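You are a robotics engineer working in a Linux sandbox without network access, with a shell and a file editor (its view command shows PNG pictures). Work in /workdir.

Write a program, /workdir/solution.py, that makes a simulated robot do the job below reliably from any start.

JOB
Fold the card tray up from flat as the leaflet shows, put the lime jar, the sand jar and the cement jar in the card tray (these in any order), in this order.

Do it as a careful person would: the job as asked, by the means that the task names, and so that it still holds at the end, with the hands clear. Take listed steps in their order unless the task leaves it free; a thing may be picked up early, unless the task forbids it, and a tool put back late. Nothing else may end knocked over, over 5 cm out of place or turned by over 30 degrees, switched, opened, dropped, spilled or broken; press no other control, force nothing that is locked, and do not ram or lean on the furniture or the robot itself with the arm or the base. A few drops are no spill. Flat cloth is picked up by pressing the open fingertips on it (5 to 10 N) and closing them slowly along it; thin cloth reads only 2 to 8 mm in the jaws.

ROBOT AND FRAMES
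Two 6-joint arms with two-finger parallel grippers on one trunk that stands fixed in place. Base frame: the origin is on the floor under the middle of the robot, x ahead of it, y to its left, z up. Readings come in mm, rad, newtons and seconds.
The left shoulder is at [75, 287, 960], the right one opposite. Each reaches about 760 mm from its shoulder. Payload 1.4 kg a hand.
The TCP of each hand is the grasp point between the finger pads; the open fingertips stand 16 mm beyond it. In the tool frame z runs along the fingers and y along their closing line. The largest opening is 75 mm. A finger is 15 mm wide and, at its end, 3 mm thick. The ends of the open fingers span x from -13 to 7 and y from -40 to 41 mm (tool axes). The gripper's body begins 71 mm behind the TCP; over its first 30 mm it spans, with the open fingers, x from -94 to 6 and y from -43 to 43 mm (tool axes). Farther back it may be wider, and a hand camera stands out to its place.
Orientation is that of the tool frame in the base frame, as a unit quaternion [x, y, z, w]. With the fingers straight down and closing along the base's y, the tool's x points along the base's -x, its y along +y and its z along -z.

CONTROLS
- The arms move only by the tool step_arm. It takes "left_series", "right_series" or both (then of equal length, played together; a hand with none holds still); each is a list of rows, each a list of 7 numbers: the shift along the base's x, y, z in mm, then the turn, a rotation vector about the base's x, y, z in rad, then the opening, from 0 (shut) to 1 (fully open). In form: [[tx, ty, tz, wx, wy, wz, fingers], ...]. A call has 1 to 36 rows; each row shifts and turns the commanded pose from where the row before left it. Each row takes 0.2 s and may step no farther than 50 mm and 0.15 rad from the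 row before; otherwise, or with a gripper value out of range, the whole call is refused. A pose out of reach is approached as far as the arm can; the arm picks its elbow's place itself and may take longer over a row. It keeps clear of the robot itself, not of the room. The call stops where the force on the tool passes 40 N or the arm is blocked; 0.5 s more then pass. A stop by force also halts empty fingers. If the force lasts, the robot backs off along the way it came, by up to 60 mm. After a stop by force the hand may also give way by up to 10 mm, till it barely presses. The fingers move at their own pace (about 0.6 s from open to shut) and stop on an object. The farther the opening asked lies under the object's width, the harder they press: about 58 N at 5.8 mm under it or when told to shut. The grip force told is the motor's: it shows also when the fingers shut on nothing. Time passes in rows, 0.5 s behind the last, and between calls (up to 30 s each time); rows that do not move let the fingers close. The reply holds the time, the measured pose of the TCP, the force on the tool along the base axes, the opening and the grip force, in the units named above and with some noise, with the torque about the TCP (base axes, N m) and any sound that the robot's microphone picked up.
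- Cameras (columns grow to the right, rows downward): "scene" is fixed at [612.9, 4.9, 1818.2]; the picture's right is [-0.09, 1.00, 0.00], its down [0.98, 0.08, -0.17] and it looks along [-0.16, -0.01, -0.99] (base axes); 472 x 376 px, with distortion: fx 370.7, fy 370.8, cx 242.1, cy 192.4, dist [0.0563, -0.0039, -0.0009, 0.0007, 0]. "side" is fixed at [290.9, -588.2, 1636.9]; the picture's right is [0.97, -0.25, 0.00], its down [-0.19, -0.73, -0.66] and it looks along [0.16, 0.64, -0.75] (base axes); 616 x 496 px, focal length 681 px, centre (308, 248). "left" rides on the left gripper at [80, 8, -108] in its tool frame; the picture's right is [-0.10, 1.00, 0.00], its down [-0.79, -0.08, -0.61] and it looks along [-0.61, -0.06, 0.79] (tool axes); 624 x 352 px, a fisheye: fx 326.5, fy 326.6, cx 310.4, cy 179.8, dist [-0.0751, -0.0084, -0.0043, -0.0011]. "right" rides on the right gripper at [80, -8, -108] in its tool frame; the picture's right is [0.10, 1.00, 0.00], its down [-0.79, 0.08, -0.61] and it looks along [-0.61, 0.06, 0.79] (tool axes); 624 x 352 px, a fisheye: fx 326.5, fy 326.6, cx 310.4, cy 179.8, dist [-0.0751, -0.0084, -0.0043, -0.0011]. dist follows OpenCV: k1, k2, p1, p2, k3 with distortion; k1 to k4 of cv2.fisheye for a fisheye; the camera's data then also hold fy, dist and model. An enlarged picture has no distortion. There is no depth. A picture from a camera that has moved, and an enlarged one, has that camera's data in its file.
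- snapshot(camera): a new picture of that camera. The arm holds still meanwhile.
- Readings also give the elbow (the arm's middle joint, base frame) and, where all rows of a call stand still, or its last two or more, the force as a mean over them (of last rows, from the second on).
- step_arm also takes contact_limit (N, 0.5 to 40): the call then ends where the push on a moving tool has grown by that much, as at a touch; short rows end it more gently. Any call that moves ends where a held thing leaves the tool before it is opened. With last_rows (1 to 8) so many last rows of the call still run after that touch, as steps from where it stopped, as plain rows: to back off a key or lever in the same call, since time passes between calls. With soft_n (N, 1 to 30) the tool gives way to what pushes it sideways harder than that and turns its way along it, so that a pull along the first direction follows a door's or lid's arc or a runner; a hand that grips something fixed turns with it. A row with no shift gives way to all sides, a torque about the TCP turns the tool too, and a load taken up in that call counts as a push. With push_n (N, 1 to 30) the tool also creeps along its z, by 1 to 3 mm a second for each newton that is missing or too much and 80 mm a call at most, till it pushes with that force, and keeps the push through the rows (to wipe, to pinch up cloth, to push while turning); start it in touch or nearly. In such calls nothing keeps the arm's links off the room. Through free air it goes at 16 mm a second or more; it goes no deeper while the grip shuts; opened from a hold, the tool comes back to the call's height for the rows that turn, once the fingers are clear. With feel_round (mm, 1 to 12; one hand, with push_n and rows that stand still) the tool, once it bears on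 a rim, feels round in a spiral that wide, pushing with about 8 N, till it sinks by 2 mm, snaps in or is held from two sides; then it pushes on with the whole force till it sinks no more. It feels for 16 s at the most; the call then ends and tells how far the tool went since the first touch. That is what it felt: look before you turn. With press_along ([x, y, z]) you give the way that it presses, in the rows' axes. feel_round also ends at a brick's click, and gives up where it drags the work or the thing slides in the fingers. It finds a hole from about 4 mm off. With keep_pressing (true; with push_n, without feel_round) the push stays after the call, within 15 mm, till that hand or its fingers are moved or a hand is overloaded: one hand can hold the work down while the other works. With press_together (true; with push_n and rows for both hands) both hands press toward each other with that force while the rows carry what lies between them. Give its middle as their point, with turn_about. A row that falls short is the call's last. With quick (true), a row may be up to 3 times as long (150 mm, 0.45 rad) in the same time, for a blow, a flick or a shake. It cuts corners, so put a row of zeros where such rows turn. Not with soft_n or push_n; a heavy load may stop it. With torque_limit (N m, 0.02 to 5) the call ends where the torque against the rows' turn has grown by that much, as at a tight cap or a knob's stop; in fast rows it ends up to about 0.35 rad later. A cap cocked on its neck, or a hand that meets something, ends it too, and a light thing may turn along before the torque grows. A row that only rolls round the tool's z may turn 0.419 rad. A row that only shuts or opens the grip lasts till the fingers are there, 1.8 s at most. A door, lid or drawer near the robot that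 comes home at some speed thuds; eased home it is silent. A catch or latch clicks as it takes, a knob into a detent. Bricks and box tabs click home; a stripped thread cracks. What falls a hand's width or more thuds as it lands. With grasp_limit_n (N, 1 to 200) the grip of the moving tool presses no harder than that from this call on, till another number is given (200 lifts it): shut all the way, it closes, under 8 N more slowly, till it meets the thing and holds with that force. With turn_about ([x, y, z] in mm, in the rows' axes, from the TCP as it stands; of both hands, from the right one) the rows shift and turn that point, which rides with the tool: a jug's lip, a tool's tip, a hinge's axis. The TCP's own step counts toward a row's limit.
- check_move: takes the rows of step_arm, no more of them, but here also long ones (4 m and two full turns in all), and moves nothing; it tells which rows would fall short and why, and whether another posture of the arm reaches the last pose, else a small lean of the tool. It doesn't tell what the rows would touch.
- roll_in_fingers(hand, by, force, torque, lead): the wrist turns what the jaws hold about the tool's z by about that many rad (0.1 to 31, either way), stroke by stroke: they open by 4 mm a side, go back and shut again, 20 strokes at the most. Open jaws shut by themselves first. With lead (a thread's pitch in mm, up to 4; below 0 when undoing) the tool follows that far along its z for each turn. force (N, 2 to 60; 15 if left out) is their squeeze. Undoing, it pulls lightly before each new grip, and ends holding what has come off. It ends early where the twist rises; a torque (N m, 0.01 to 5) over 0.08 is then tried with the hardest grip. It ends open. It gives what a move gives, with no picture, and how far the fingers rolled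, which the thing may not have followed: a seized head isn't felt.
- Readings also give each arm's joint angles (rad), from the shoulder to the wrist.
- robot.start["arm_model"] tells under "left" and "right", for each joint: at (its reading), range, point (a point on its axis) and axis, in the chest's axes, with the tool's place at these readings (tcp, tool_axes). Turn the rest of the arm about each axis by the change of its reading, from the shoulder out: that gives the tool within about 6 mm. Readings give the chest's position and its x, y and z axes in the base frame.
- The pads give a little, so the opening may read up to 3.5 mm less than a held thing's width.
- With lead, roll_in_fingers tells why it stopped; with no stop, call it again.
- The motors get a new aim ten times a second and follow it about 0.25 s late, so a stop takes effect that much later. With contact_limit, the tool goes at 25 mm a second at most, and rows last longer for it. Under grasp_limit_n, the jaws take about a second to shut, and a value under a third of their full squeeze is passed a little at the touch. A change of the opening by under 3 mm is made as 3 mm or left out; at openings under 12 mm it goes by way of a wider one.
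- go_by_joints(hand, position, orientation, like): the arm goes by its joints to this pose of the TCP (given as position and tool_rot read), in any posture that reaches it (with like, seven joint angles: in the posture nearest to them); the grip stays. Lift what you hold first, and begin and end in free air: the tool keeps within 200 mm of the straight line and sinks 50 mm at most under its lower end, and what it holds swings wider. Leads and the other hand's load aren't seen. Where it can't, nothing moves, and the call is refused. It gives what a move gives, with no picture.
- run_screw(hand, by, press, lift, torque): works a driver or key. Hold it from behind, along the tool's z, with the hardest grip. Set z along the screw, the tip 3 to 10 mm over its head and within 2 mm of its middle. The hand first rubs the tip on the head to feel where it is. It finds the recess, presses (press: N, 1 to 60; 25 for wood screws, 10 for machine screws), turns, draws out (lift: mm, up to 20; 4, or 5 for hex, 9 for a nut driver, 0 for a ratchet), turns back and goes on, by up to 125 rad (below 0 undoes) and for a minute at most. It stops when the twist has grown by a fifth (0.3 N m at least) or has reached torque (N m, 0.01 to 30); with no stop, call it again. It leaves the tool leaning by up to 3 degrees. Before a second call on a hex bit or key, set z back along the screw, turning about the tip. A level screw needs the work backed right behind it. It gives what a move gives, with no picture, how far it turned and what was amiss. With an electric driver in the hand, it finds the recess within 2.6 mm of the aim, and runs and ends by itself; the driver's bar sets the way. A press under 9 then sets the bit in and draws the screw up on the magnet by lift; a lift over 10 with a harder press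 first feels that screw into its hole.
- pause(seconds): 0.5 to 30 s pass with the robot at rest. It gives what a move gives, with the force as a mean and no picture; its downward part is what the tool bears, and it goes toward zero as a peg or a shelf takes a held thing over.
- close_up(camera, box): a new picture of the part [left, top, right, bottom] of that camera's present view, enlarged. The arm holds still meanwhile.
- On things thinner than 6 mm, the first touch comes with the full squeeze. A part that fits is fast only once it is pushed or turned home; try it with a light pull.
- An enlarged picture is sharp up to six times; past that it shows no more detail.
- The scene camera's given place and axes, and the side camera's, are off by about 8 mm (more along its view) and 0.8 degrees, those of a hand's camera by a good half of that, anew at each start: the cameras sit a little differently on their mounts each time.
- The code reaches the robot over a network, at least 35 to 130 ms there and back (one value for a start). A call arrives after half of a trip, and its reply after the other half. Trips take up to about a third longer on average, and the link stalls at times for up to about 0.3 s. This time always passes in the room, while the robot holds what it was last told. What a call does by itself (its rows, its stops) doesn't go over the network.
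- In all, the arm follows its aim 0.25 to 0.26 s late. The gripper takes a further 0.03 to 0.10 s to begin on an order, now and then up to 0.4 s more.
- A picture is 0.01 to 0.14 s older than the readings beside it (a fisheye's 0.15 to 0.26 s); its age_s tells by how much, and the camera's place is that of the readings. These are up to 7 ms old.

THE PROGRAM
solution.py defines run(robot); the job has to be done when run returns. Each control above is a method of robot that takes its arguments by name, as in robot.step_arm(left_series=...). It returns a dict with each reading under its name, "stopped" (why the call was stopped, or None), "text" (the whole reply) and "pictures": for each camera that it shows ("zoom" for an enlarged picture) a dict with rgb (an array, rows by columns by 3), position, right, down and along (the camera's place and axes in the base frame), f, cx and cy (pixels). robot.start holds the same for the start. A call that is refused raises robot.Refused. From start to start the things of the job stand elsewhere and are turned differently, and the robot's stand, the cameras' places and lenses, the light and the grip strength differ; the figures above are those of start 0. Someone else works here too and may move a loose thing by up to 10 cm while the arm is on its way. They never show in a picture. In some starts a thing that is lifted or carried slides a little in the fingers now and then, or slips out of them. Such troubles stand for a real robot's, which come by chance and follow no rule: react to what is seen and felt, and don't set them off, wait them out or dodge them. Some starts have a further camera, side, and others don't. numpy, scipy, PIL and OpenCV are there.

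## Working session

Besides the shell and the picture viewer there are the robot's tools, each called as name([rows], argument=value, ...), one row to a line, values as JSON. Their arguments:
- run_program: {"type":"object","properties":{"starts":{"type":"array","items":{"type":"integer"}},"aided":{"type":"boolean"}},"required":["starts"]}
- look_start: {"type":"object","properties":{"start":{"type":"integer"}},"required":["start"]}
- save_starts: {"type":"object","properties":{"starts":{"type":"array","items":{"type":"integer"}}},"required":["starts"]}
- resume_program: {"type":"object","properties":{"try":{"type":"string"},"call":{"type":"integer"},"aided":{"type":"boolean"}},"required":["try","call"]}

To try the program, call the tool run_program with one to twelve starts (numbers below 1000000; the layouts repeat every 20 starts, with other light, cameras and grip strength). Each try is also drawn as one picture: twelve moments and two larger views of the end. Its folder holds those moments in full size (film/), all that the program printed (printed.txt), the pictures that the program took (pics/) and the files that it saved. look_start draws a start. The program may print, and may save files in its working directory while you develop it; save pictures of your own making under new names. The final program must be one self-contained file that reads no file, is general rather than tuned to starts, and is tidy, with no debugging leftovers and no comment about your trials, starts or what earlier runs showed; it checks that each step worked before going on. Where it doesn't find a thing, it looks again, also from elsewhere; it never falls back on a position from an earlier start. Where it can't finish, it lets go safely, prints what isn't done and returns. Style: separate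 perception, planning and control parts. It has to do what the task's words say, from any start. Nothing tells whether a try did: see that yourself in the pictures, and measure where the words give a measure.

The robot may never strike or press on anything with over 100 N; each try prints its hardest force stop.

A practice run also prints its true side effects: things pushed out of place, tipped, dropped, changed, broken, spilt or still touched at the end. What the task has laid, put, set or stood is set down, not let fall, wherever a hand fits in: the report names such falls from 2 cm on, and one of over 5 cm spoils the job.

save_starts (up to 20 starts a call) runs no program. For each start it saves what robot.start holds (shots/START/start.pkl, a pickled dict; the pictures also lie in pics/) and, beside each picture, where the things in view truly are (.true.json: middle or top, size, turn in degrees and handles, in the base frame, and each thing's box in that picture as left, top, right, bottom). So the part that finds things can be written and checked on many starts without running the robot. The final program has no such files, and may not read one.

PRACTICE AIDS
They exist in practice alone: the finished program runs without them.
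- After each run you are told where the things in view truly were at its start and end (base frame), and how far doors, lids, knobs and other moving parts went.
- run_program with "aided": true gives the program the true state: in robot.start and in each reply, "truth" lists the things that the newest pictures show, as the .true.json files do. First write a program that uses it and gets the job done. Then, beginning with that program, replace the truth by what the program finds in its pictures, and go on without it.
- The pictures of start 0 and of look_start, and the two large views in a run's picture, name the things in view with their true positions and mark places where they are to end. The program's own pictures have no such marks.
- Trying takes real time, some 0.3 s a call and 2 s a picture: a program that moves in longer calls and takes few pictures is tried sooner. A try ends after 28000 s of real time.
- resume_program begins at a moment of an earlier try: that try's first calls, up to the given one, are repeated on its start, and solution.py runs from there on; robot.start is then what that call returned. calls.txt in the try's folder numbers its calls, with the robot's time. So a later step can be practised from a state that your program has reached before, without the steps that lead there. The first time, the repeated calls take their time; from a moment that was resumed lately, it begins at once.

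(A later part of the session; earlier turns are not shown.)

run_program(starts=[0,1,2,3,11,15,17,19], aided=true)

```text
start 0: the program ran to its end; ended at 752 s after 447 calls; force stops 1, the hardest at 40 N; side effects: none; picture: runs/067_start0/film.png
truly, at the start (base frame, mm): card tray middle [418.0, 129.0, 741.0], turned -87.0 degrees; lime jar middle [477.0, -167.0, 777.0], turned -102.0 degrees; card tray inside top [422.0, 129.0, 743.0], turned -87.0 degrees; sand jar middle [557.0, -183.0, 777.0], turned -102.0 degrees; cement jar middle [637.0, -199.0, 777.0], turned -102.0 degrees; card tray front wall middle [322.0, 124.0, 741.0], turned to 0.0 degrees (shut 90.0, open 0.0); card tray right front ear middle [331.0, -11.0, 741.0], turned to 0.0 degrees (shut 90.0, open 0.0); card tray left front ear middle [317.0, 258.0, 741.0], turned to 0.0 degrees (shut 90.0, open 0.0); card tray right outer wall middle [425.0, -9.0, 741.0], turned to 0.0 degrees (shut 90.0, open 0.0); card tray left outer wall middle [411.0, 266.0, 741.0], turned to 0.0 degrees (shut 90.0, open 0.0); card tray right wall top middle [427.0, -41.0, 741.0], turned to 0.0 degrees (shut 90.0, open 0.0); card tray left wall top middle [409.0, 298.0, 741.0], turned to 0.0 degrees (shut 90.0, open 0.0); card tray right inner wall middle [428.0, -73.0, 741.0], turned to 0.0 degrees (shut 90.0, open 0.0); card tray back wall middle [514.0, 133.0, 741.0], turned to 0.0 degrees (shut 90.0, open 0.0); card tray left inner wall middle [408.0, 330.0, 741.0], turned to 0.0 degrees (shut 90.0, open 0.0); card tray right back ear middle [519.0, -1.0, 741.0], turned to 0.0 degrees (shut 90.0, open 0.0)
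truly, at the end (base frame, mm): card tray middle [360.0, 165.0, 741.0], turned -91.0 degrees; lime jar middle [477.0, -167.0, 777.0], turned -102.0 degrees; card tray inside top [364.0, 165.0, 743.0], turned -91.0 degrees; sand jar middle [557.0, -183.0, 777.0], turned -102.0 degrees; cement jar middle [637.0, -199.0, 777.0], turned -102.0 degrees; card tray left front ear middle [286.0, 301.0, 768.0], turned to -0.1 degrees (shut 90.0, open 0.0); card tray front wall middle [283.0, 167.0, 769.0], turned to 70.2 degrees (shut 90.0, open 0.0); card tray right inner wall middle [357.0, -10.0, 777.0], turned to 36.5 degrees (shut 90.0, open 0.0); card tray left outer wall middle [362.0, 303.0, 742.0], turned to 0.2 degrees (shut 90.0, open 0.0); card tray right wall top middle [357.0, -4.0, 746.0], turned to 42.5 degrees (shut 90.0, open 0.0); card tray left wall top middle [363.0, 335.0, 742.0], turned to -0.1 degrees (shut 90.0, open 0.0); card tray right front ear middle [307.0, 49.0, 777.0], turned to 65.4 degrees (shut 90.0, open 0.0); card tray right back ear middle [397.0, 55.0, 771.0], turned to 80.8 degrees (shut 90.0, open 0.0); card tray right outer wall middle [357.0, 28.0, 743.0], turned to 2.5 degrees (shut 90.0, open 0.0); card tray left back ear middle [440.0, 297.0, 769.0], turned to -17.6 degrees (shut 90.0, open 0.0); card tray back wall middle [428.0, 164.0, 771.0], turned to 85.9 degrees (shut 90.0, open 0.0)
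truly, parts that move: card tray front wall turns from 90 (shut) to 0 (open) degrees: 0 at the start, 0 to 129.4 on the way, 70.2 at the end; card tray right front ear turns from 90 (shut) to 0 (open) degrees: 0 at the start, -0.1 to 148.4 on the way, 65.4 at the end; card tray left front ear turns from 90 (shut) to 0 (open) degrees: 0 at the start, -0.1 to 0.2 on the way, -0.1 at the end; card tray right outer wall turns from 90 (shut) to 0 (open) degrees: 0 at the start, -26 to 91.2 on the way, 2.5 at the end; card tray left outer wall turns from 90 (shut) to 0 (open) degrees: 0 at the start, 0 to 0.9 on the way, 0.2 at the end; card tray right wall top turns from 90 (shut) to 0 (open) degrees: 0 at the start, -0.3 to 143.2 on the way, 42.5 at the end; card tray left wall top turns from 90 (shut) to 0 (open) degrees: 0 at the start, -0.1 to 0 on the way, -0.1 at the end; card tray right inner wall turns from 90 (shut) to 0 (open) degrees: 0 at the start, -23 to 110.2 on the way, 36.5 at the end

start 1: the program ran to its end; ended at 878 s after 549 calls; force stops 3, the hardest at 40 N; side effects: none; picture: runs/067_start1/film.png
truly, at the start (base frame, mm): card tray middle [355.0, 174.0, 741.0], turned -85.0 degrees; lime jar middle [428.0, -204.0, 777.0], turned -68.0 degrees; card tray inside top [359.0, 174.0, 743.0], turned -85.0 degrees; sand jar middle [504.0, -174.0, 777.0], turned -68.0 degrees; cement jar middle [580.0, -144.0, 777.0], turned -68.0 degrees; card tray front wall middle [260.0, 165.0, 741.0], turned to 0.0 degrees (shut 90.0, open 0.0); card tray right front ear middle [274.0, 31.0, 741.0], turned to 0.0 degrees (shut 90.0, open 0.0); card tray right outer wall middle [368.0, 37.0, 741.0], turned to 0.0 degrees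 (shut 90.0, open 0.0); card tray right wall top middle [371.0, 4.0, 741.0], turned to 0.0 degrees (shut 90.0, open 0.0); card tray back wall middle [450.0, 182.0, 741.0], turned to 0.0 degrees (shut 90.0, open 0.0); card tray right inner wall middle [374.0, -27.0, 741.0], turned to 0.0 degrees (shut 90.0, open 0.0); card tray right back ear middle [461.0, 48.0, 741.0], turned to 0.0 degrees (shut 90.0, open 0.0); card tray left front ear middle [248.0, 299.0, 741.0], turned to 0.0 degrees (shut 90.0, open 0.0); card tray left outer wall middle [342.0, 310.0, 741.0], turned to 0.0 degrees (shut 90.0, open 0.0); card tray left wall top middle [339.0, 343.0, 741.0], turned to 0.0 degrees (shut 90.0, open 0.0); card tray left back ear middle [436.0, 316.0, 741.0], turned to 0.0 degrees (shut 90.0, open 0.0)
truly, at the end (base frame, mm): card tray middle [345.0, 160.0, 741.0], turned -90.0 degrees; lime jar middle [428.0, -204.0, 777.0], turned -68.0 degrees; card tray inside top [349.0, 160.0, 743.0], turned -90.0 degrees; sand jar middle [504.0, -174.0, 777.0], turned -68.0 degrees; cement jar middle [580.0, -144.0, 777.0], turned -68.0 degrees; card tray left front ear middle [270.0, 295.0, 768.0], turned to 0.1 degrees (shut 90.0, open 0.0); card tray right inner wall middle [345.0, -4.0, 792.0], turned to 53.2 degrees (shut 90.0, open 0.0); card tray front wall middle [270.0, 160.0, 769.0], turned to 72.6 degrees (shut 90.0, open 0.0); card tray right wall top middle [345.0, -6.0, 762.0], turned to 26.5 degrees (shut 90.0, open 0.0); card tray left outer wall middle [345.0, 298.0, 742.0], turned to 0.3 degrees (shut 90.0, open 0.0); card tray left wall top middle [345.0, 330.0, 742.0], turned to -0.1 degrees (shut 90.0, open 0.0); card tray right front ear middle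 [298.0, 51.0, 777.0], turned to 81.4 degrees (shut 90.0, open 0.0); card tray right back ear middle [385.0, 46.0, 771.0], turned to 71.6 degrees (shut 90.0, open 0.0); card tray right outer wall middle [345.0, 24.0, 750.0], turned to 17.9 degrees (shut 90.0, open 0.0); card tray left back ear middle [422.0, 293.0, 769.0], turned to -17.4 degrees (shut 90.0, open 0.0); card tray left inner wall middle [345.0, 362.0, 742.0], turned to -0.1 degrees (shut 90.0, open 0.0)
truly, parts that move: card tray front wall turns from 90 (shut) to 0 (open) degrees: 0 at the start, 0 to 129.3 on the way, 72.6 at the end; card tray right front ear turns from 90 (shut) to 0 (open) degrees: 0 at the start, 0 to 147.4 on the way, 81.4 at the end; card tray right outer wall turns from 90 (shut) to 0 (open) degrees: 0 at the start, -6.8 to 90.9 on the way, 17.9 at the end; card tray right wall top turns from 90 (shut) to 0 (open) degrees: 0 at the start, 0 to 85.1 on the way, 26.5 at the end; card tray back wall turns from 90 (shut) to 0 (open) degrees: 0 at the start, 0 to 153.8 on the way, 86.1 at the end; card tray right inner wall turns from 90 (shut) to 0 (open) degrees: 0 at the start, 0 to 111.3 on the way, 53.2 at the end; card tray right back ear turns from 90 (shut) to 0 (open) degrees: 0 at the start, -46.9 to 147.2 on the way, 71.6 at the end; card tray left front ear turns from 90 (shut) to 0 (open) degrees: 0 at the start, 0 to 0.1 on the way, 0.1 at the end

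start 2: the program ran to its end; ended at 771 s after 475 calls; force stops 0; side effects: none; picture: runs/067_start2/film.png
truly, at the start (base frame, mm): card tray middle [315.0, 130.0, 741.0], turned -90.0 degrees; lime jar middle [488.0, -186.0, 777.0], turned 93.0 degrees; card tray inside top [319.0, 130.0, 743.0], turned -90.0 degrees; sand jar middle [406.0, -189.0, 777.0], turned 93.0 degrees; cement jar middle [324.0, -193.0, 777.0], turned 93.0 degrees; card tray front wall middle [219.0, 130.0, 741.0], turned to 0.0 degrees (shut 90.0, open 0.0); card tray back wall middle [411.0, 130.0, 741.0], turned to 0.0 degrees (shut 90.0, open 0.0); card tray left outer wall middle [315.0, 268.0, 741.0], turned to 0.0 degrees (shut 90.0, open 0.0); card tray right inner wall middle [315.0, -72.0, 741.0], turned to 0.0 degrees (shut 90.0, open 0.0); card tray right outer wall middle [315.0, -8.0, 741.0], turned to 0.0 degrees (shut 90.0, open 0.0); card tray right wall top middle [315.0, -40.0, 741.0], turned to 0.0 degrees (shut 90.0, open 0.0); card tray left front ear middle [221.0, 265.0, 741.0], turned to 0.0 degrees (shut 90.0, open 0.0); card tray left back ear middle [409.0, 265.0, 741.0], turned to 0.0 degrees (shut 90.0, open 0.0); card tray left wall top middle [315.0, 300.0, 741.0], turned to 0.0 degrees (shut 90.0, open 0.0); jar tray middle [406.0, -189.0, 745.0], turned 93.0 degrees; card tray right front ear middle [221.0, -5.0, 741.0], turned to 0.0 degrees (shut 90.0, open 0.0)
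truly, at the end (base frame, mm): card tray middle [385.0, 60.0, 741.0], turned -91.0 degrees; lime jar middle [380.0, 8.0, 776.0], turned 138.0 degrees; card tray inside top [389.0, 60.0, 743.0], turned -91.0 degrees; sand jar middle [381.0, 106.0, 776.0], turned 138.0 degrees; cement jar middle [401.0, 57.0, 776.0], turned 138.0 degrees; jar tray middle [406.0, -189.0, 745.0], turned 93.0 degrees; card tray left wall top middle [386.0, 165.0, 800.0], turned to 81.5 degrees (shut 90.0, open 0.0); card tray left front ear middle [350.0, 166.0, 769.0], turned to 89.6 degrees (shut 90.0, open 0.0); card tray left outer wall middle [387.0, 169.0, 771.0], turned to 89.6 degrees (shut 90.0, open 0.0); card tray left inner wall middle [386.0, 162.0, 772.0], turned to 97.7 degrees (shut 90.0, open 0.0); card tray left back ear middle [424.0, 165.0, 770.0], turned to 89.6 degrees (shut 90.0, open 0.0); card tray right wall top middle [384.0, -45.0, 800.0], turned to 82.1 degrees (shut 90.0, open 0.0); card tray right outer wall middle [384.0, -48.0, 771.0], turned to 89.6 degrees (shut 90.0, open 0.0)
truly, parts that move: card tray front wall turns from 90 (shut) to 0 (open) degrees: 0 at the start, 0 to 131.3 on the way, 89.6 at the end; card tray back wall turns from 90 (shut) to 0 (open) degrees: 0 at the start, 0 to 153.5 on the way, 89.3 at the end; card tray left outer wall turns from 90 (shut) to 0 (open) degrees: 0 at the start, 0 to 90.4 on the way, 89.6 at the end; card tray right inner wall turns from 90 (shut) to 0 (open) degrees: 0 at the start, -0.1 to 109.6 on the way, 97.1 at the end; card tray right outer wall turns from 90 (shut) to 0 (open) degrees: 0 at the start, 0 to 91.3 on the way, 89.6 at the end; card tray right wall top turns from 90 (shut) to 0 (open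) degrees: 0 at the start, 0 to 97.6 on the way, 82.1 at the end; card tray left front ear turns from 90 (shut) to 0 (open) degrees: 0 at the start, 0 to 145.5 on the way, 89.6 at the end; card tray left back ear turns from 90 (shut) to 0 (open) degrees: 0 at the start, -46 to 142.7 on the way, 89.6 at the end

start 3: the program ran to its end; ended at 689 s after 419 calls; force stops 0; side effects: none; picture: runs/067_start3/film.png
truly, at the start (base frame, mm): card tray middle [415.0, 230.0, 741.0], turned -90.0 degrees; lime jar middle [515.0, -83.0, 777.0], turned 91.0 degrees; card tray inside top [419.0, 230.0, 743.0], turned -90.0 degrees; sand jar middle [433.0, -84.0, 777.0], turned 91.0 degrees; cement jar middle [351.0, -85.0, 777.0], turned 91.0 degrees; jar tray middle [433.0, -84.0, 745.0], turned 91.0 degrees; card tray right inner wall middle [415.0, 28.0, 741.0], turned to 0.0 degrees (shut 90.0, open 0.0); card tray right front ear middle [321.0, 95.0, 741.0], turned to 0.0 degrees (shut 90.0, open 0.0); card tray front wall middle [319.0, 230.0, 741.0], turned to 0.0 degrees (shut 90.0, open 0.0); card tray right wall top middle [415.0, 60.0, 741.0], turned to 0.0 degrees (shut 90.0, open 0.0); card tray right outer wall middle [415.0, 92.0, 741.0], turned to 0.0 degrees (shut 90.0, open 0.0); card tray left front ear middle [321.0, 365.0, 741.0], turned to 0.0 degrees (shut 90.0, open 0.0); card tray right back ear middle [509.0, 95.0, 741.0], turned to 0.0 degrees (shut 90.0, open 0.0); card tray back wall middle [511.0, 230.0, 741.0], turned to 0.0 degrees (shut 90.0, open 0.0); card tray left outer wall middle [415.0, 368.0, 741.0], turned to 0.0 degrees (shut 90.0, open 0.0); card tray left wall top middle [415.0, 400.0, 741.0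], turned to 0.0 degrees (shut 90.0, open 0.0)
truly, at the end (base frame, mm): card tray middle [367.0, 247.0, 741.0], turned -91.0 degrees; lime jar middle [515.0, -83.0, 777.0], turned 91.0 degrees; card tray inside top [371.0, 247.0, 743.0], turned -91.0 degrees; sand jar middle [433.0, -84.0, 777.0], turned 91.0 degrees; cement jar middle [351.0, -85.0, 777.0], turned 91.0 degrees; card tray left inner wall middle [369.0, 448.0, 742.0], turned to -0.1 degrees (shut 90.0, open 0.0); card tray left wall top middle [369.0, 417.0, 742.0], turned to -0.1 degrees (shut 90.0, open 0.0); card tray left front ear middle [293.0, 382.0, 768.0], turned to 0.0 degrees (shut 90.0, open 0.0); card tray left outer wall middle [369.0, 384.0, 742.0], turned to 0.2 degrees (shut 90.0, open 0.0); card tray left back ear middle [446.0, 379.0, 768.0], turned to -16.8 degrees (shut 90.0, open 0.0); card tray front wall middle [292.0, 247.0, 769.0], turned to 71.3 degrees (shut 90.0, open 0.0); card tray back wall middle [436.0, 246.0, 771.0], turned to 85.3 degrees (shut 90.0, open 0.0); card tray right front ear middle [319.0, 138.0, 777.0], turned to 82.3 degrees (shut 90.0, open 0.0); card tray right back ear middle [406.0, 136.0, 772.0], turned to 79.5 degrees (shut 90.0, open 0.0); card tray right outer wall middle [366.0, 110.0, 750.0], turned to 16.0 degrees (shut 90.0, open 0.0); card tray right inner wall middle [366.0, 92.0, 789.0], turned to 58.0 degrees (shut 90.0, open 0.0)
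truly, parts that move: card tray right inner wall turns from 90 (shut) to 0 (open) degrees: 0 at the start, -0.1 to 111 on the way, 58 at the end; card tray right front ear turns from 90 (shut) to 0 (open) degrees: 0 at the start, 0 to 148.7 on the way, 82.3 at the end; card tray front wall turns from 90 (shut) to 0 (open) degrees: 0 at the start, 0 to 127.4 on the way, 71.3 at the end; card tray right wall top turns from 90 (shut) to 0 (open) degrees: 0 at the start, -0.1 to 86.8 on the way, 43.1 at the end; card tray right outer wall turns from 90 (shut) to 0 (open) degrees: 0 at the start, 0 to 91.1 on the way, 16 at the end; card tray left front ear turns from 90 (shut) to 0 (open) degrees: 0 at the start, 0 to 0.1 on the way, 0 at the end; card tray right back ear turns from 90 (shut) to 0 (open) degrees: 0 at the start, -43.4 to 143.9 on the way, 79.5 at the end; card tray back wall turns from 90 (shut) to 0 (open) degrees: 0 at the start, 0 to 152.8 on the way, 85.3 at the end

start 11: the program ran to its end; ended at 827 s after 489 calls; force stops 1, the hardest at 40 N; side effects: none; picture: runs/067_start11/film.png
truly, at the start (base frame, mm): card tray middle [465.0, 130.0, 741.0], turned -90.0 degrees; lime jar middle [606.0, -122.0, 777.0], turned -166.0 degrees; card tray inside top [469.0, 130.0, 743.0], turned -90.0 degrees; sand jar middle [626.0, -201.0, 777.0], turned -166.0 degrees; cement jar middle [646.0, -280.0, 777.0], turned -166.0 degrees; card tray front wall middle [369.0, 130.0, 741.0], turned to 0.0 degrees (shut 90.0, open 0.0); card tray right front ear middle [371.0, -5.0, 741.0], turned to 0.0 degrees (shut 90.0, open 0.0); card tray right outer wall middle [465.0, -8.0, 741.0], turned to 0.0 degrees (shut 90.0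, open 0.0); card tray right wall top middle [465.0, -40.0, 741.0], turned to 0.0 degrees (shut 90.0, open 0.0); card tray left front ear middle [371.0, 265.0, 741.0], turned to 0.0 degrees (shut 90.0, open 0.0); card tray right inner wall middle [465.0, -72.0, 741.0], turned to 0.0 degrees (shut 90.0, open 0.0); card tray left outer wall middle [465.0, 268.0, 741.0], turned to 0.0 degrees (shut 90.0, open 0.0); card tray back wall middle [561.0, 130.0, 741.0], turned to 0.0 degrees (shut 90.0, open 0.0); card tray right back ear middle [559.0, -5.0, 741.0], turned to 0.0 degrees (shut 90.0, open 0.0); card tray left wall top middle [465.0, 300.0, 741.0], turned to 0.0 degrees (shut 90.0, open 0.0); card tray left inner wall middle [465.0, 332.0, 741.0], turned to 0.0 degrees (shut 90.0, open 0.0)
truly, at the end (base frame, mm): card tray middle [409.0, 58.0, 741.0], turned -89.0 degrees; lime jar middle [399.0, 104.0, 776.0], turned -121.0 degrees; card tray inside top [413.0, 58.0, 743.0], turned -89.0 degrees; sand jar middle [422.0, 54.0, 776.0], turned -119.0 degrees; cement jar middle [402.0, 9.0, 776.0], turned -76.0 degrees; card tray left wall top middle [408.0, 163.0, 800.0], turned to 80.2 degrees (shut 90.0, open 0.0); card tray left front ear middle [371.0, 163.0, 769.0], turned to 89.6 degrees (shut 90.0, open 0.0); card tray left outer wall middle [408.0, 166.0, 771.0], turned to 89.6 degrees (shut 90.0, open 0.0); card tray left inner wall middle [408.0, 159.0, 772.0], turned to 98.9 degrees (shut 90.0, open 0.0); card tray left back ear middle [445.0, 163.0, 770.0], turned to 89.6 degrees (shut 90.0, open 0.0); card tray right wall top middle [410.0, -47.0, 800.0], turned to 79.6 degrees (shut 90.0, open 0.0)
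truly, parts that move: card tray front wall turns from 90 (shut) to 0 (open) degrees: 0 at the start, 0 to 120.8 on the way, 90.2 at the end; card tray right front ear turns from 90 (shut) to 0 (open) degrees: 0 at the start, 0 to 144.2 on the way, 89.6 at the end; card tray right outer wall turns from 90 (shut) to 0 (open) degrees: 0 at the start, 0 to 91.4 on the way, 89.6 at the end; card tray right wall top turns from 90 (shut) to 0 (open) degrees: 0 at the start, -0.1 to 88.5 on the way, 79.6 at the end; card tray left front ear turns from 90 (shut) to 0 (open) degrees: 0 at the start, 0 to 144.1 on the way, 89.6 at the end; card tray right inner wall turns from 90 (shut) to 0 (open) degrees: 0 at the start, -0.1 to 106.6 on the way, 99.5 at the end; card tray left outer wall turns from 90 (shut) to 0 (open) degrees: 0 at the start, 0 to 90.4 on the way, 89.6 at the end; card tray back wall turns from 90 (shut) to 0 (open) degrees: 0 at the start, 0 to 152.9 on the way, 89.3 at the end

start 15: the program ran to its end; ended at 862 s after 524 calls; force stops 0; side effects: none; picture: runs/067_start15/film.png
truly, at the start (base frame, mm): card tray middle [310.0, 75.0, 741.0], turned -86.0 degrees; lime jar middle [385.0, -271.0, 777.0], turned -69.0 degrees; card tray inside top [314.0, 76.0, 743.0], turned -86.0 degrees; sand jar middle [461.0, -242.0, 777.0], turned -69.0 degrees; cement jar middle [538.0, -212.0, 777.0], turned -69.0 degrees; card tray front wall middle [214.0, 69.0, 741.0], turned to 0.0 degrees (shut 90.0, open 0.0); card tray right outer wall middle [319.0, -62.0, 741.0], turned to 0.0 degrees (shut 90.0, open 0.0); card tray right front ear middle [225.0, -66.0, 741.0], turned to 0.0 degrees (shut 90.0, open 0.0); card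 tray right wall top middle [322.0, -94.0, 741.0], turned to 0.0 degrees (shut 90.0, open 0.0); card tray back wall middle [405.0, 82.0, 741.0], turned to 0.0 degrees (shut 90.0, open 0.0); card tray right inner wall middle [324.0, -126.0, 741.0], turned to 0.0 degrees (shut 90.0, open 0.0); card tray right back ear middle [413.0, -52.0, 741.0], turned to 0.0 degrees (shut 90.0, open 0.0); card tray left front ear middle [206.0, 203.0, 741.0], turned to 0.0 degrees (shut 90.0, open 0.0); card tray left outer wall middle [300.0, 213.0, 741.0], turned to 0.0 degrees (shut 90.0, open 0.0); card tray left wall top middle [298.0, 245.0, 741.0], turned to 0.0 degrees (shut 90.0, open 0.0); card tray left back ear middle [394.0, 216.0, 741.0], turned to 0.0 degrees (shut 90.0, open 0.0)
truly, at the end (base frame, mm): card tray middle [386.0, 61.0, 741.0], turned -90.0 degrees; lime jar middle [380.0, 11.0, 776.0], turned -23.0 degrees; card tray inside top [390.0, 61.0, 743.0], turned -90.0 degrees; sand jar middle [377.0, 106.0, 776.0], turned -24.0 degrees; cement jar middle [402.0, 54.0, 776.0], turned -23.0 degrees; jar tray middle [461.0, -242.0, 745.0], turned -69.0 degrees; card tray left wall top middle [386.0, 166.0, 800.0], turned to 79.9 degrees (shut 90.0, open 0.0); card tray left front ear middle [350.0, 166.0, 769.0], turned to 89.6 degrees (shut 90.0, open 0.0); card tray left outer wall middle [386.0, 169.0, 771.0], turned to 89.6 degrees (shut 90.0, open 0.0); card tray left inner wall middle [386.0, 162.0, 772.0], turned to 99.3 degrees (shut 90.0, open 0.0); card tray left back ear middle [423.0, 166.0, 770.0], turned to 89.6 degrees (shut 90.0, open 0.0); card tray right wall top middle [386.0, -45.0, 800.0], turned to 79.4 degrees (shut 90.0, open 0.0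); card tray right front ear middle [349.0, -44.0, 769.0], turned to 89.6 degrees (shut 90.0, open 0.0)
truly, parts that move: card tray front wall turns from 90 (shut) to 0 (open) degrees: 0 at the start, 0 to 128.2 on the way, 90.2 at the end; card tray right outer wall turns from 90 (shut) to 0 (open) degrees: 0 at the start, 0 to 91.5 on the way, 89.6 at the end; card tray right front ear turns from 90 (shut) to 0 (open) degrees: 0 at the start, 0 to 146.3 on the way, 89.6 at the end; card tray right wall top turns from 90 (shut) to 0 (open) degrees: 0 at the start, -0.1 to 79.6 on the way, 79.4 at the end; card tray back wall turns from 90 (shut) to 0 (open) degrees: 0 at the start, 0 to 154.1 on the way, 89.3 at the end; card tray right inner wall turns from 90 (shut) to 0 (open) degrees: 0 at the start, -0.1 to 109 on the way, 99.8 at the end; card tray right back ear turns from 90 (shut) to 0 (open) degrees: 0 at the start, -48.3 to 146 on the way, 89.6 at the end; card tray left front ear turns from 90 (shut) to 0 (open) degrees: 0 at the start, 0 to 144.8 on the way, 89.6 at the end

start 17: the program ran to its end; ended at 1014 s after 625 calls; force stops 2, the hardest at 40 N; side effects: none; picture: runs/067_start17/film.png
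truly, at the start (base frame, mm): card tray middle [465.0, 180.0, 741.0], turned -90.0 degrees; lime jar middle [413.0, -186.0, 777.0], turned -76.0 degrees; card tray inside top [469.0, 180.0, 743.0], turned -90.0 degrees; sand jar middle [493.0, -165.0, 777.0], turned -76.0 degrees; cement jar middle [572.0, -145.0, 777.0], turned -76.0 degrees; card tray right front ear middle [371.0, 45.0, 741.0], turned to 0.0 degrees (shut 90.0, open 0.0); card tray front wall middle [369.0, 180.0, 741.0], turned to 0.0 degrees (shut 90.0, open 0.0); card tray right outer wall middle [465.0, 43.0, 741.0], turned to 0.0 degrees (shut 90.0, open 0.0); card tray right wall top middle [465.0, 10.0, 741.0], turned to 0.0 degrees (shut 90.0, open 0.0); card tray right inner wall middle [465.0, -22.0, 741.0], turned to 0.0 degrees (shut 90.0, open 0.0); card tray left front ear middle [371.0, 315.0, 741.0], turned to 0.0 degrees (shut 90.0, open 0.0); card tray right back ear middle [559.0, 46.0, 741.0], turned to 0.0 degrees (shut 90.0, open 0.0); card tray back wall middle [561.0, 180.0, 741.0], turned to 0.0 degrees (shut 90.0, open 0.0); card tray left outer wall middle [465.0, 318.0, 741.0], turned to 0.0 degrees (shut 90.0, open 0.0); card tray left wall top middle [465.0, 350.0, 741.0], turned to 0.0 degrees (shut 90.0, open 0.0); card tray left inner wall middle [465.0, 382.0, 741.0], turned to 0.0 degrees (shut 90.0, open 0.0)
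truly, at the end (base frame, mm): card tray middle [406.0, 64.0, 741.0], turned -89.0 degrees; lime jar middle [400.0, 10.0, 776.0], turned -29.0 degrees; card tray inside top [410.0, 64.0, 743.0], turned -89.0 degrees; sand jar middle [397.0, 105.0, 776.0], turned -29.0 degrees; cement jar middle [431.0, 55.0, 776.0], turned -29.0 degrees; card tray left wall top middle [404.0, 169.0, 800.0], turned to 80.0 degrees (shut 90.0, open 0.0); card tray left front ear middle [368.0, 168.0, 769.0], turned to 89.6 degrees (shut 90.0, open 0.0); card tray left outer wall middle [404.0, 172.0, 771.0], turned to 89.6 degrees (shut 90.0, open 0.0); card tray left inner wall middle [404.0, 165.0, 772.0], turned to 99.2 degrees (shut 90.0, open 0.0); card tray left back ear middle [441.0, 169.0, 770.0], turned to 89.6 degrees (shut 90.0, open 0.0); jar tray middle [493.0, -165.0, 745.0], turned -76.0 degrees; card tray right wall top middle [407.0, -41.0, 800.0], turned to 82.6 degrees (shut 90.0, open 0.0)
truly, parts that move: card tray right front ear turns from 90 (shut) to 0 (open) degrees: 0 at the start, 0 to 146.5 on the way, 89.6 at the end; card tray front wall turns from 90 (shut) to 0 (open) degrees: 0 at the start, 0 to 128.1 on the way, 90 at the end; card tray right outer wall turns from 90 (shut) to 0 (open) degrees: 0 at the start, 0 to 90.9 on the way, 89.6 at the end; card tray right wall top turns from 90 (shut) to 0 (open) degrees: 0 at the start, -0.1 to 97.5 on the way, 82.6 at the end; card tray right inner wall turns from 90 (shut) to 0 (open) degrees: 0 at the start, -0.1 to 109.7 on the way, 96.6 at the end; card tray left front ear turns from 90 (shut) to 0 (open) degrees: 0 at the start, 0 to 142.9 on the way, 89.6 at the end; card tray right back ear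 turns from 90 (shut) to 0 (open) degrees: 0 at the start, -42.9 to 144.5 on the way, 89.6 at the end; card tray back wall turns from 90 (shut) to 0 (open) degrees: 0 at the start, -0.2 to 152.7 on the way, 89.3 at the end

start 19: the program ran to its end; ended at 814 s after 498 calls; force stops 0; side effects: none; picture: runs/067_start19/film.png
truly, at the start (base frame, mm): card tray middle [281.0, 178.0, 741.0], turned -90.0 degrees; lime jar middle [556.0, -170.0, 777.0], turned 99.0 degrees; card tray inside top [285.0, 178.0, 743.0], turned -90.0 degrees; sand jar middle [475.0, -184.0, 777.0], turned 99.0 degrees; cement jar middle [394.0, -197.0, 777.0], turned 99.0 degrees; card tray back wall middle [376.0, 177.0, 741.0], turned to 0.0 degrees (shut 90.0, open 0.0); card tray right outer wall middle [280.0, 41.0, 741.0], turned to 0.0 degrees (shut 90.0, open 0.0); card tray front wall middle [185.0, 179.0, 741.0], turned to 0.0 degrees (shut 90.0, open 0.0); card tray right back ear middle [374.0, 43.0, 741.0], turned to 0.0 degrees (shut 90.0, open 0.0); card tray right wall top middle [279.0, 8.0, 741.0], turned to 0.0 degrees (shut 90.0, open 0.0); card tray right front ear middle [185.0, 44.0, 741.0], turned to 0.0 degrees (shut 90.0, open 0.0); card tray left outer wall middle [282.0, 316.0, 741.0], turned to 0.0 degrees (shut 90.0, open 0.0); card tray right inner wall middle [279.0, -24.0, 741.0], turned to 0.0 degrees (shut 90.0, open 0.0); card tray left back ear middle [376.0, 312.0, 741.0], turned to 0.0 degrees (shut 90.0, open 0.0); card tray left front ear middle [187.0, 313.0, 741.0], turned to 0.0 degrees (shut 90.0, open 0.0); card tray left wall top middle [282.0, 348.0, 741.0], turned to 0.0 degrees (shut 90.0, open 0.0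)
truly, at the end (base frame, mm): card tray middle [392.0, 60.0, 741.0], turned -89.0 degrees; lime jar middle [384.0, 8.0, 776.0], turned 146.0 degrees; card tray inside top [396.0, 61.0, 743.0], turned -89.0 degrees; sand jar middle [403.0, 55.0, 776.0], turned 146.0 degrees; cement jar middle [382.0, 107.0, 776.0], turned 146.0 degrees; card tray left wall top middle [390.0, 166.0, 800.0], turned to 81.6 degrees (shut 90.0, open 0.0); card tray left front ear middle [353.0, 165.0, 769.0], turned to 89.6 degrees (shut 90.0, open 0.0); card tray left outer wall middle [390.0, 169.0, 771.0], turned to 89.6 degrees (shut 90.0, open 0.0); card tray left inner wall middle [390.0, 162.0, 772.0], turned to 97.6 degrees (shut 90.0, open 0.0); jar tray middle [475.0, -184.0, 745.0], turned 99.0 degrees; card tray left back ear middle [427.0, 166.0, 770.0], turned to 89.6 degrees (shut 90.0, open 0.0); card tray right wall top middle [394.0, -45.0, 800.0], turned to 79.8 degrees (shut 90.0, open 0.0)
truly, parts that move: card tray back wall turns from 90 (shut) to 0 (open) degrees: 0 at the start, 0 to 153.5 on the way, 89.3 at the end; card tray right outer wall turns from 90 (shut) to 0 (open) degrees: 0 at the start, 0 to 91.4 on the way, 89.6 at the end; card tray front wall turns from 90 (shut) to 0 (open) degrees: 0 at the start, 0 to 127.3 on the way, 90.3 at the end; card tray right back ear turns from 90 (shut) to 0 (open) degrees: 0 at the start, -46.2 to 147 on the way, 89.6 at the end; card tray right wall top turns from 90 (shut) to 0 (open) degrees: 0 at the start, -0.1 to 81.7 on the way, 79.8 at the end; card tray right front ear turns from 90 (shut) to 0 (open) degrees: 0 at the start, 0 to 148.5 on the way, 89.6 at the end; card tray left outer wall turns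 from 90 (shut) to 0 (open) degrees: 0 at the start, -0.1 to 90.4 on the way, 89.6 at the end; card tray right inner wall turns from 90 (shut) to 0 (open) degrees: 0 at the start, -0.1 to 109.6 on the way, 99.4 at the end
```

```bash
cd /workdir; bash dev/o.sh 067 | cut -c1-420; sed -n '/^= .* close_end/,$p' runs/067_start0/out.txt | cut -c1-170 | sed 's/ lbe=[-0-9?]*//' | head -32
```

```text
-- 067_start0
[0 the blank] [6 left arm] [48 right arm] [91 the table] spots [400,133] [357,160] [390,60]  [98 back wall] STOP144 glide; [169 front wall] STOP215 glide; STOP231 force; [238 right end] 
## 308 make up the right end: the tabs did not click
 L323 [0.7, 0.9, -0.3] ri=14/62; L332 [-4.8, -7.7, 0.1] ri=15/62 rt=24/48; 
## 360 make up the right end: the tabs did not click
 L371 [2.2, -26.7, 0.0] B=92/86; L374 [1.7, -0.1, -0.3] rfe=83/65 ri=20/38 ro=51/12; L377 [2.7, 2.0, -0.1] rfe=81/65 ri=19/38 ro=48/12; L387 [5.9, -23.0, 0.5] rfe=84/65 ro=33/12; L390 [-0.0, 0.3, -0.3] rfe=85/65; L393 [-1.2, 0.7, -0.1] rfe=84/65; L404 [-4.4, -31.0, 0.5] rfe=83/65 F=91/84 ri=0/39; L407 [-2.4, -18.9, 0.2] rfe=83/65 ri=0/39; 
## 407 make up the right end: the end flap did not come up
 L416 [2.0, -1.1, -0.1] B=81/86 ro=21/0; L420 [1.2, 0.2, -0.5] ri=10/39; L429 [-1.2, 4.4, -0.2] ri=10/38; L440 [-4.7, -29.3, 0.4] rfe=83/65 F=90/84 ri=0/36; L443 [-2.3, -17.3, 0.1] rfe=83/65 ri=0/36; 
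## 443 make up the right end: the end flap did not come up
 FAILED make up the right end
-- 067_start1
[0 the blank] [7 left arm] 
## 51 calibrate the left arm: too few views of the blank lying still
 [102 right arm] [146 the table] spots [400,172] [350,155] [390,60]  [153 back wall] STOP196 glide; [219 front wall] STOP226 force; 
## 226 raising a wall: stopped in row 3 (left hand): the force on the tool passed its limit at 40 N (the readi
 STOP237 force; 
## 237 raising a wall: stopped in row 4 (left hand): the force on the tool passed its limit at 40 N (the readi
 STOP283 force; 
## 283 raising a wall: stopped in row 9 (left hand): the force on the tool passed its limit at 40 N (the readi
 STOP294 glide; [317 right end] STOP368 glide; 
## 389 make up the right end: the tabs did not click
 L406 [-0.9, -1.1, -0.2] ri=18/62; L414 [-2.6, -3.0, -0.8] ri=19/62 rt=21/48; 
## 443 make up the right end: the tabs did not click
 L454 [3.7, -27.3, -0.1] B=93/87; L457 [-0.7, -0.3, -0.6] ri=14/61 ro=59/8; L460 [-1.2, 1.1, -0.2] ro=57/8; L470 [-0.1, -38.0, -0.2] ri=14/61 rt=14/46 ro=48/8; L473 [4.4, -40.2, -0.7] ri=14/61 rt=9/46 ro=47/8; 
## 503 make up the right end: the tabs did not click
 L517 [-0.2, -0.6, -0.6] ro=45/7; L525 [-2.9, -21.9, 0.0] ri=21/57 ro=31/8; L528 [1.1, 2.5, -0.5] ri=24/57; L531 [-0.5, 1.7, 0.0] ri=33/57; L542 [-3.1, -21.5, -0.2] ri=0/53; L545 [-2.6, -8.6, -0.8] ri=6/53; 
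## 545 make up the right end: the end flap did not come up
 FAILED make up the right end
-- 067_start11
[0 the blank] [6 left arm] [47 right arm] [88 the table] spots [411,134] [411,130] [411,60]  [95 back wall] STOP148 glide; [172 front wall] STOP215 force; 
## 215 raising a wall: stopped in row 8 (left hand): the force on the tool passed its limit at 40 N (the readi
 STOP225 glide; [247 right end] STOP298 glide;  315 heard: click, click; [324 left end] STOP377 glide; STOP378 glide;  381 heard: click, click; [389 the tray] DONE 489 826.1
-- 067_start15
[0 the blank] [7 left arm]  32 left hand out of reach, approached as far as the arm ; [48 right arm] [90 the table] spots [400,93] [350,130] [390,60]  [97 back wall] [163 front wall] [229 right end] L271 [0.6, 2.4, -0.3] ri=15/0; STOP280 glide; 
## 301 make up the right end: the tabs did not click
 L313 [1.3, -1.5, 0.3] lbe=0/-20; L316 [1.2, -1.1, 0.2] lbe=4/-20 ri=14/101 rt=15/78; L324 [-0.2, 0.8, 0.2] lbe=4/-20 ri=17/101 rt=18/78;  339 heard: click, click; [347 left end] STOP401 glide;  420 heard: click, click; [426 the tray] L450 [0.6, -6.6, -0.0] ; L479 [1.2, -5.9, 0.1] ; DONE 524 861.8
-- 067_start17
[0 the blank] [7 left arm] 
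## 54 calibrate the left arm: too few views of the blank lying still
 [103 right arm] [148 the table] spots [408,179] [408,166] [408,60]  [156 back wall] [308 front wall] STOP327 force; 
## 327 raising a wall: stopped in row 5 (left hand): the force on the tool passed its limit at 40 N (the readi
 STOP363 force; 
## 363 raising a wall: stopped in row 6 (left hand): the force on the tool passed its limit at 40 N (the readi
 [398 right end] STOP449 glide;  453 heard: click, click; [460 left end] STOP512 glide;  519 heard: click, click; [528 the tray] L552 [-1.3, -6.2, -0.2] ; L582 [-1.0, -6.1, -0.1] ; DONE 625 1013.2
-- 067_start19
[0 the blank] [8 left arm] [49 right arm] [92 the table] spots [400,178] [350,148] [390,60]  [99 back wall] STOP142 glide; [166 front wall] [231 right end] STOP281 glide;  302 heard: click, click; [308 left end] STOP360 glide;  362 heard: click, click; [370 the tray] J 386 cement [399,-195,742] [ 5.3  1.9 -1.5]; J 389 cement [399,-195,743] [ 5.2  1.8 -0.7]; J 443 lime [561,-166,740] [ 5.5  5.  -4.4]; J 446 lime [561,
L 452 None | err [393,60,1] F=90 B=89 rfe=90 rbe=90 ro=90 rt=80 ri=99 lfe=90 lbe=90? lo=90 lt=82 li=98
## 459 put the jars in the tray: the left camera does not see the tray
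 J 474 lime [560,-164,740] [ 5.5  5.6 -3.9]; DONE 498 814.1
-- 067_start2
[0 the blank] [6 left arm] [50 right arm] [95 the table] spots [400,126] [350,144] [390,60]  [102 back wall] STOP163 glide; [187 front wall] [254 right end] STOP304 glide;  308 heard: click, click; [314 left end] STOP369 glide;  373 heard: click, click; [379 the tray] DONE 475 771.0
-- 067_start3
[0 the blank] [6 left arm] [47 right arm] [93 the table] spots [400,229] [360,246] [390,114]  [100 back wall] [196 front wall] [261 right end] STOP313 glide; 
## 334 make up the right end: the tabs did not click
 L346 [-12.5, 35.6, -0.1] lbe=27/-17 F=92/74 B=74/86 ri=11/62 rbe=0/84; L349 [-10.4, -0.6, 0.1] lbe=28/-17 F=83/74 B=79/86 ri=11/62 rbe=6/84; L352 [-1.7, -0.5, -0.2] lbe=28/-17 ri=11/62 rbe=9/84; L363 [-2.2, 3.5, 0.7] lbe=28/-17 rt=9/48 ri=11/62 rbe=55/84; 
## 392 make up the right end: the tabs did not click
 L403 [-13.2, 22.8, 0.4] ro=54/16 lbe=27/-17 F=92/71 B=72/85 ri=10/58 rbe=20/80; 
L 407 None | err [371,246,-2] F=71 B=85 rfe=82 rbe=80 ro=16 rt=43? ri=58 lbe=-17
## 407 make up the right end: the left camera does not see the tray
 L414 [-13.1, 18.5, 0.4] lbe=22/-17 F=92/71 B=72/85 ri=11/58 rbe=21/80; 
L 417 None | err [371,246,-2] F=71 B=85 rfe=82 rbe=80 ro=16 rt=43? ri=58 lbe=-17
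## 417 make up the right end: the left camera does not see the tray
 FAILED make up the right end
= 278 close_end -1
 . 279 close_end l [-62,74,11] d[0,0,2] F[1,1,-12] w2.0/58 | tray [2,-4,0,0] F=90 B=80 rfe=82? rbe=81 ro=47 rt=26
 . 280 close_end r [100,-91,80] d[0,1,2] F[-5,-5,0] w0.0/44 | tray [2,-4,0,0] F=90 B=80 rfe=87 rbe=81 ro=47 rt=26
 . 283 close_end r [73,-98,38] d[-2,-6,-4] F[-4,0,0] w0.0/45 | tray [1,-5,0,0] F=90 B=92 rfe=87 rbe=88 ro=46 rt=26
 . 284 close_end r [78,-95,127] d[-2,-3,-3] F[-1,0,1] w0.0/44 | tray [1,-5,0,0] F=90 B=86 rfe=87? rbe=84 ro=46 rt=26
 . 285 roll_flap r [-6,-188,89] d[-2,-3,-3] F[2,1,-1] w56.0/0 | tray [1,-5,0,0] F=90 B=86? rfe=87 rbe=84 ro=46 rt=26
 . 288 roll_flap r [0,-96,24] d[4,-1,9] F[4,6,-3] w18.0/7 | tray [1,-5,0,0] F=90 B=86 rfe=90 rbe=90 ro=90 rt=79 ri=88
 . 289 roll_flap r [-1,-106,24] d[3,0,6] F[3,8,-1] w13.3/21 | tray [1,-5,0,0] F=90 B=86 rfe=90 rbe=90 ro=90 rt=71 ri=102
 . 290 roll_flap r [-1,-107,25] d[3,-1,7] F[0,0,-1] w12.5/7 | tray [1,-5,0,0] F=90 B=86 rfe=90 rbe=90 ro=90 rt=71 ri=104
 . 291 roll_flap r [0,-106,21] d[4,0,11] F[-1,-1,-12] w12.8/8 | tray [1,-5,0,0] F=90 B=86 rfe=90 rbe=90 ro=90 rt=71 ri=104
 . 292 roll_flap r [0,-107,20] d[4,-1,8] F[3,3,-2] w12.5/6 | tray [1,-5,0,0] F=90 B=86 rfe=90 rbe=90 ro=90 rt=71 ri=105
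 . 293 roll_flap r [0,-106,23] d[4,0,3] F[0,1,1] w18.3/0 | tray [1,-5,0,0] F=90 B=86 rfe=90 rbe=90 ro=90 rt=70 ri=105
 . 294 roll_flap r [0,-108,23] d[4,-2,5] F[0,0,-2] w8.7/24 | tray [1,-4,0,0] F=90 B=86 rfe=90 rbe=90 ro=90 rt=70 ri=110
 . 295 roll_flap r [0,-108,23] d[4,-2,5] F[1,0,-2] w8.7/24 | tray [1,-4,0,0] F=90 B=86 rfe=90 rbe=90 ro=90 rt=70 ri=110
 . 296 roll_flap r [1,-107,24] d[5,2,14] F[-1,-2,-16] w8.7/24 | tray [1,-4,0,0] F=90 B=86 rfe=90 rbe=90 ro=90 rt=71 ri=109
 . 297 roll_flap r [0,-108,22] d[4,0,10] F[-1,0,-4] w8.7/24 | tray [1,-4,0,0] F=90 B=86 rfe=90 rbe=90 ro=90 rt=71 ri=109
 . 298 roll_flap r [1,-105,25] d[5,3,5] F[1,0,1] w18.0/0 | tray [1,-4,0,0] F=91 B=86 rfe=90 rbe=90 ro=89 rt=70 ri=98
 . 299 roll_flap r [1,-109,24] d[5,-1,6] F[-1,-1,-2] w8.7/36 | tray [1,-4,0,0] F=90 B=86 rfe=90 rbe=90 ro=90 rt=70 ri=110
 . 300 roll_flap r [1,-109,24] d[5,-1,6] F[-1,-1,-2] w8.7/35 | tray [1,-4,0,0] F=90 B=86 rfe=90 rbe=90 ro=90 rt=70 ri=110
 . 301 roll_flap r [1,-106,25] d[5,3,15] F[-1,-1,-22] w8.7/36 | tray [0,-4,0,0] F=90 B=86 rfe=90 rbe=90 ro=90 rt=70 ri=110
 . 302 roll_flap r [0,-109,23] d[4,0,11] F[6,7,-4] w8.7/36 | tray [0,-4,0,0] F=90 B=86 rfe=90 rbe=90 ro=90 rt=70 ri=110
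 . 303 roll_flap r [2,-106,27] d[6,3,7] F[0,2,0] w17.7/1 | tray [0,-4,0,0] F=91 B=86 rfe=90 rbe=90 ro=89 rt=70 ri=98
 . 304 roll_flap r [2,-109,26] d[6,0,8] F[2,1,-3] w8.7/36 | tray [0,-4,0,0] F=91 B=86 rfe=90 rbe=90 ro=90 rt=70 ri=110
 . 305 roll_flap r [2,-109,26] d[6,0,8] F[1,2,-2] w8.7/36 | tray [0,-4,0,0] F=91 B=86 rfe=90 rbe=90 ro=90 rt=70 ri=110
 . 306 roll_flap r [1,-105,27] d[5,4,17] F[0,-1,-27] w8.7/37 | tray [0,-4,0,0] F=91 B=86 rfe=90 rbe=90 ro=90 rt=70 ri=110
 . 307 roll_flap r [1,-108,25] d[5,1,13] F[2,3,-4] w8.7/36 | tray [0,-4,0,0] F=91 B=86 rfe=90 rbe=90 ro=90 rt=70 ri=110
 . 308 roll_flap r [2,-106,27] d[6,3,7] F[-1,-1,0] w17.7/1 | tray [0,-4,0,0] F=91 B=86 rfe=90 rbe=90 ro=89 rt=70 ri=97
## 308 make up the right end: the tabs did not click
L 320 [356,162,0] F=73 B=84 rfe=77 rbe=84 ro=53 rt=24 ri=14 | err [ 1.3  0.6 -0.3] F=73 B=86 rfe=85? rbe=84? ro=50? rt=48? ri=62? lbe=-18
L 323 [356,163,0] F=73 B=87 rfe=78 rbe=84 ro=54 rt=24 ri=14 | err [ 0.7  0.9 -0.3] F=73 B=86 rfe=85 rbe=84 ro=50 rt=48? ri=62 lbe=-18
 . 324 take_wall l [-73,80,76] d[1,0,1] F[0,-1,-1] w62.3/0 | tray [-1,-1,0,0] F=73 B=86 rfe=85 rbe=84 ro=50 rt=48? ri=62
 . 326 take_wall l [-74,80,26] d[0,0,-1] F[0,0,-2] w62.3/0 | tray [-1,-1,0,0] F=73 B=86 rfe=85 rbe=84 ro=50 rt=48? ri=62
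```

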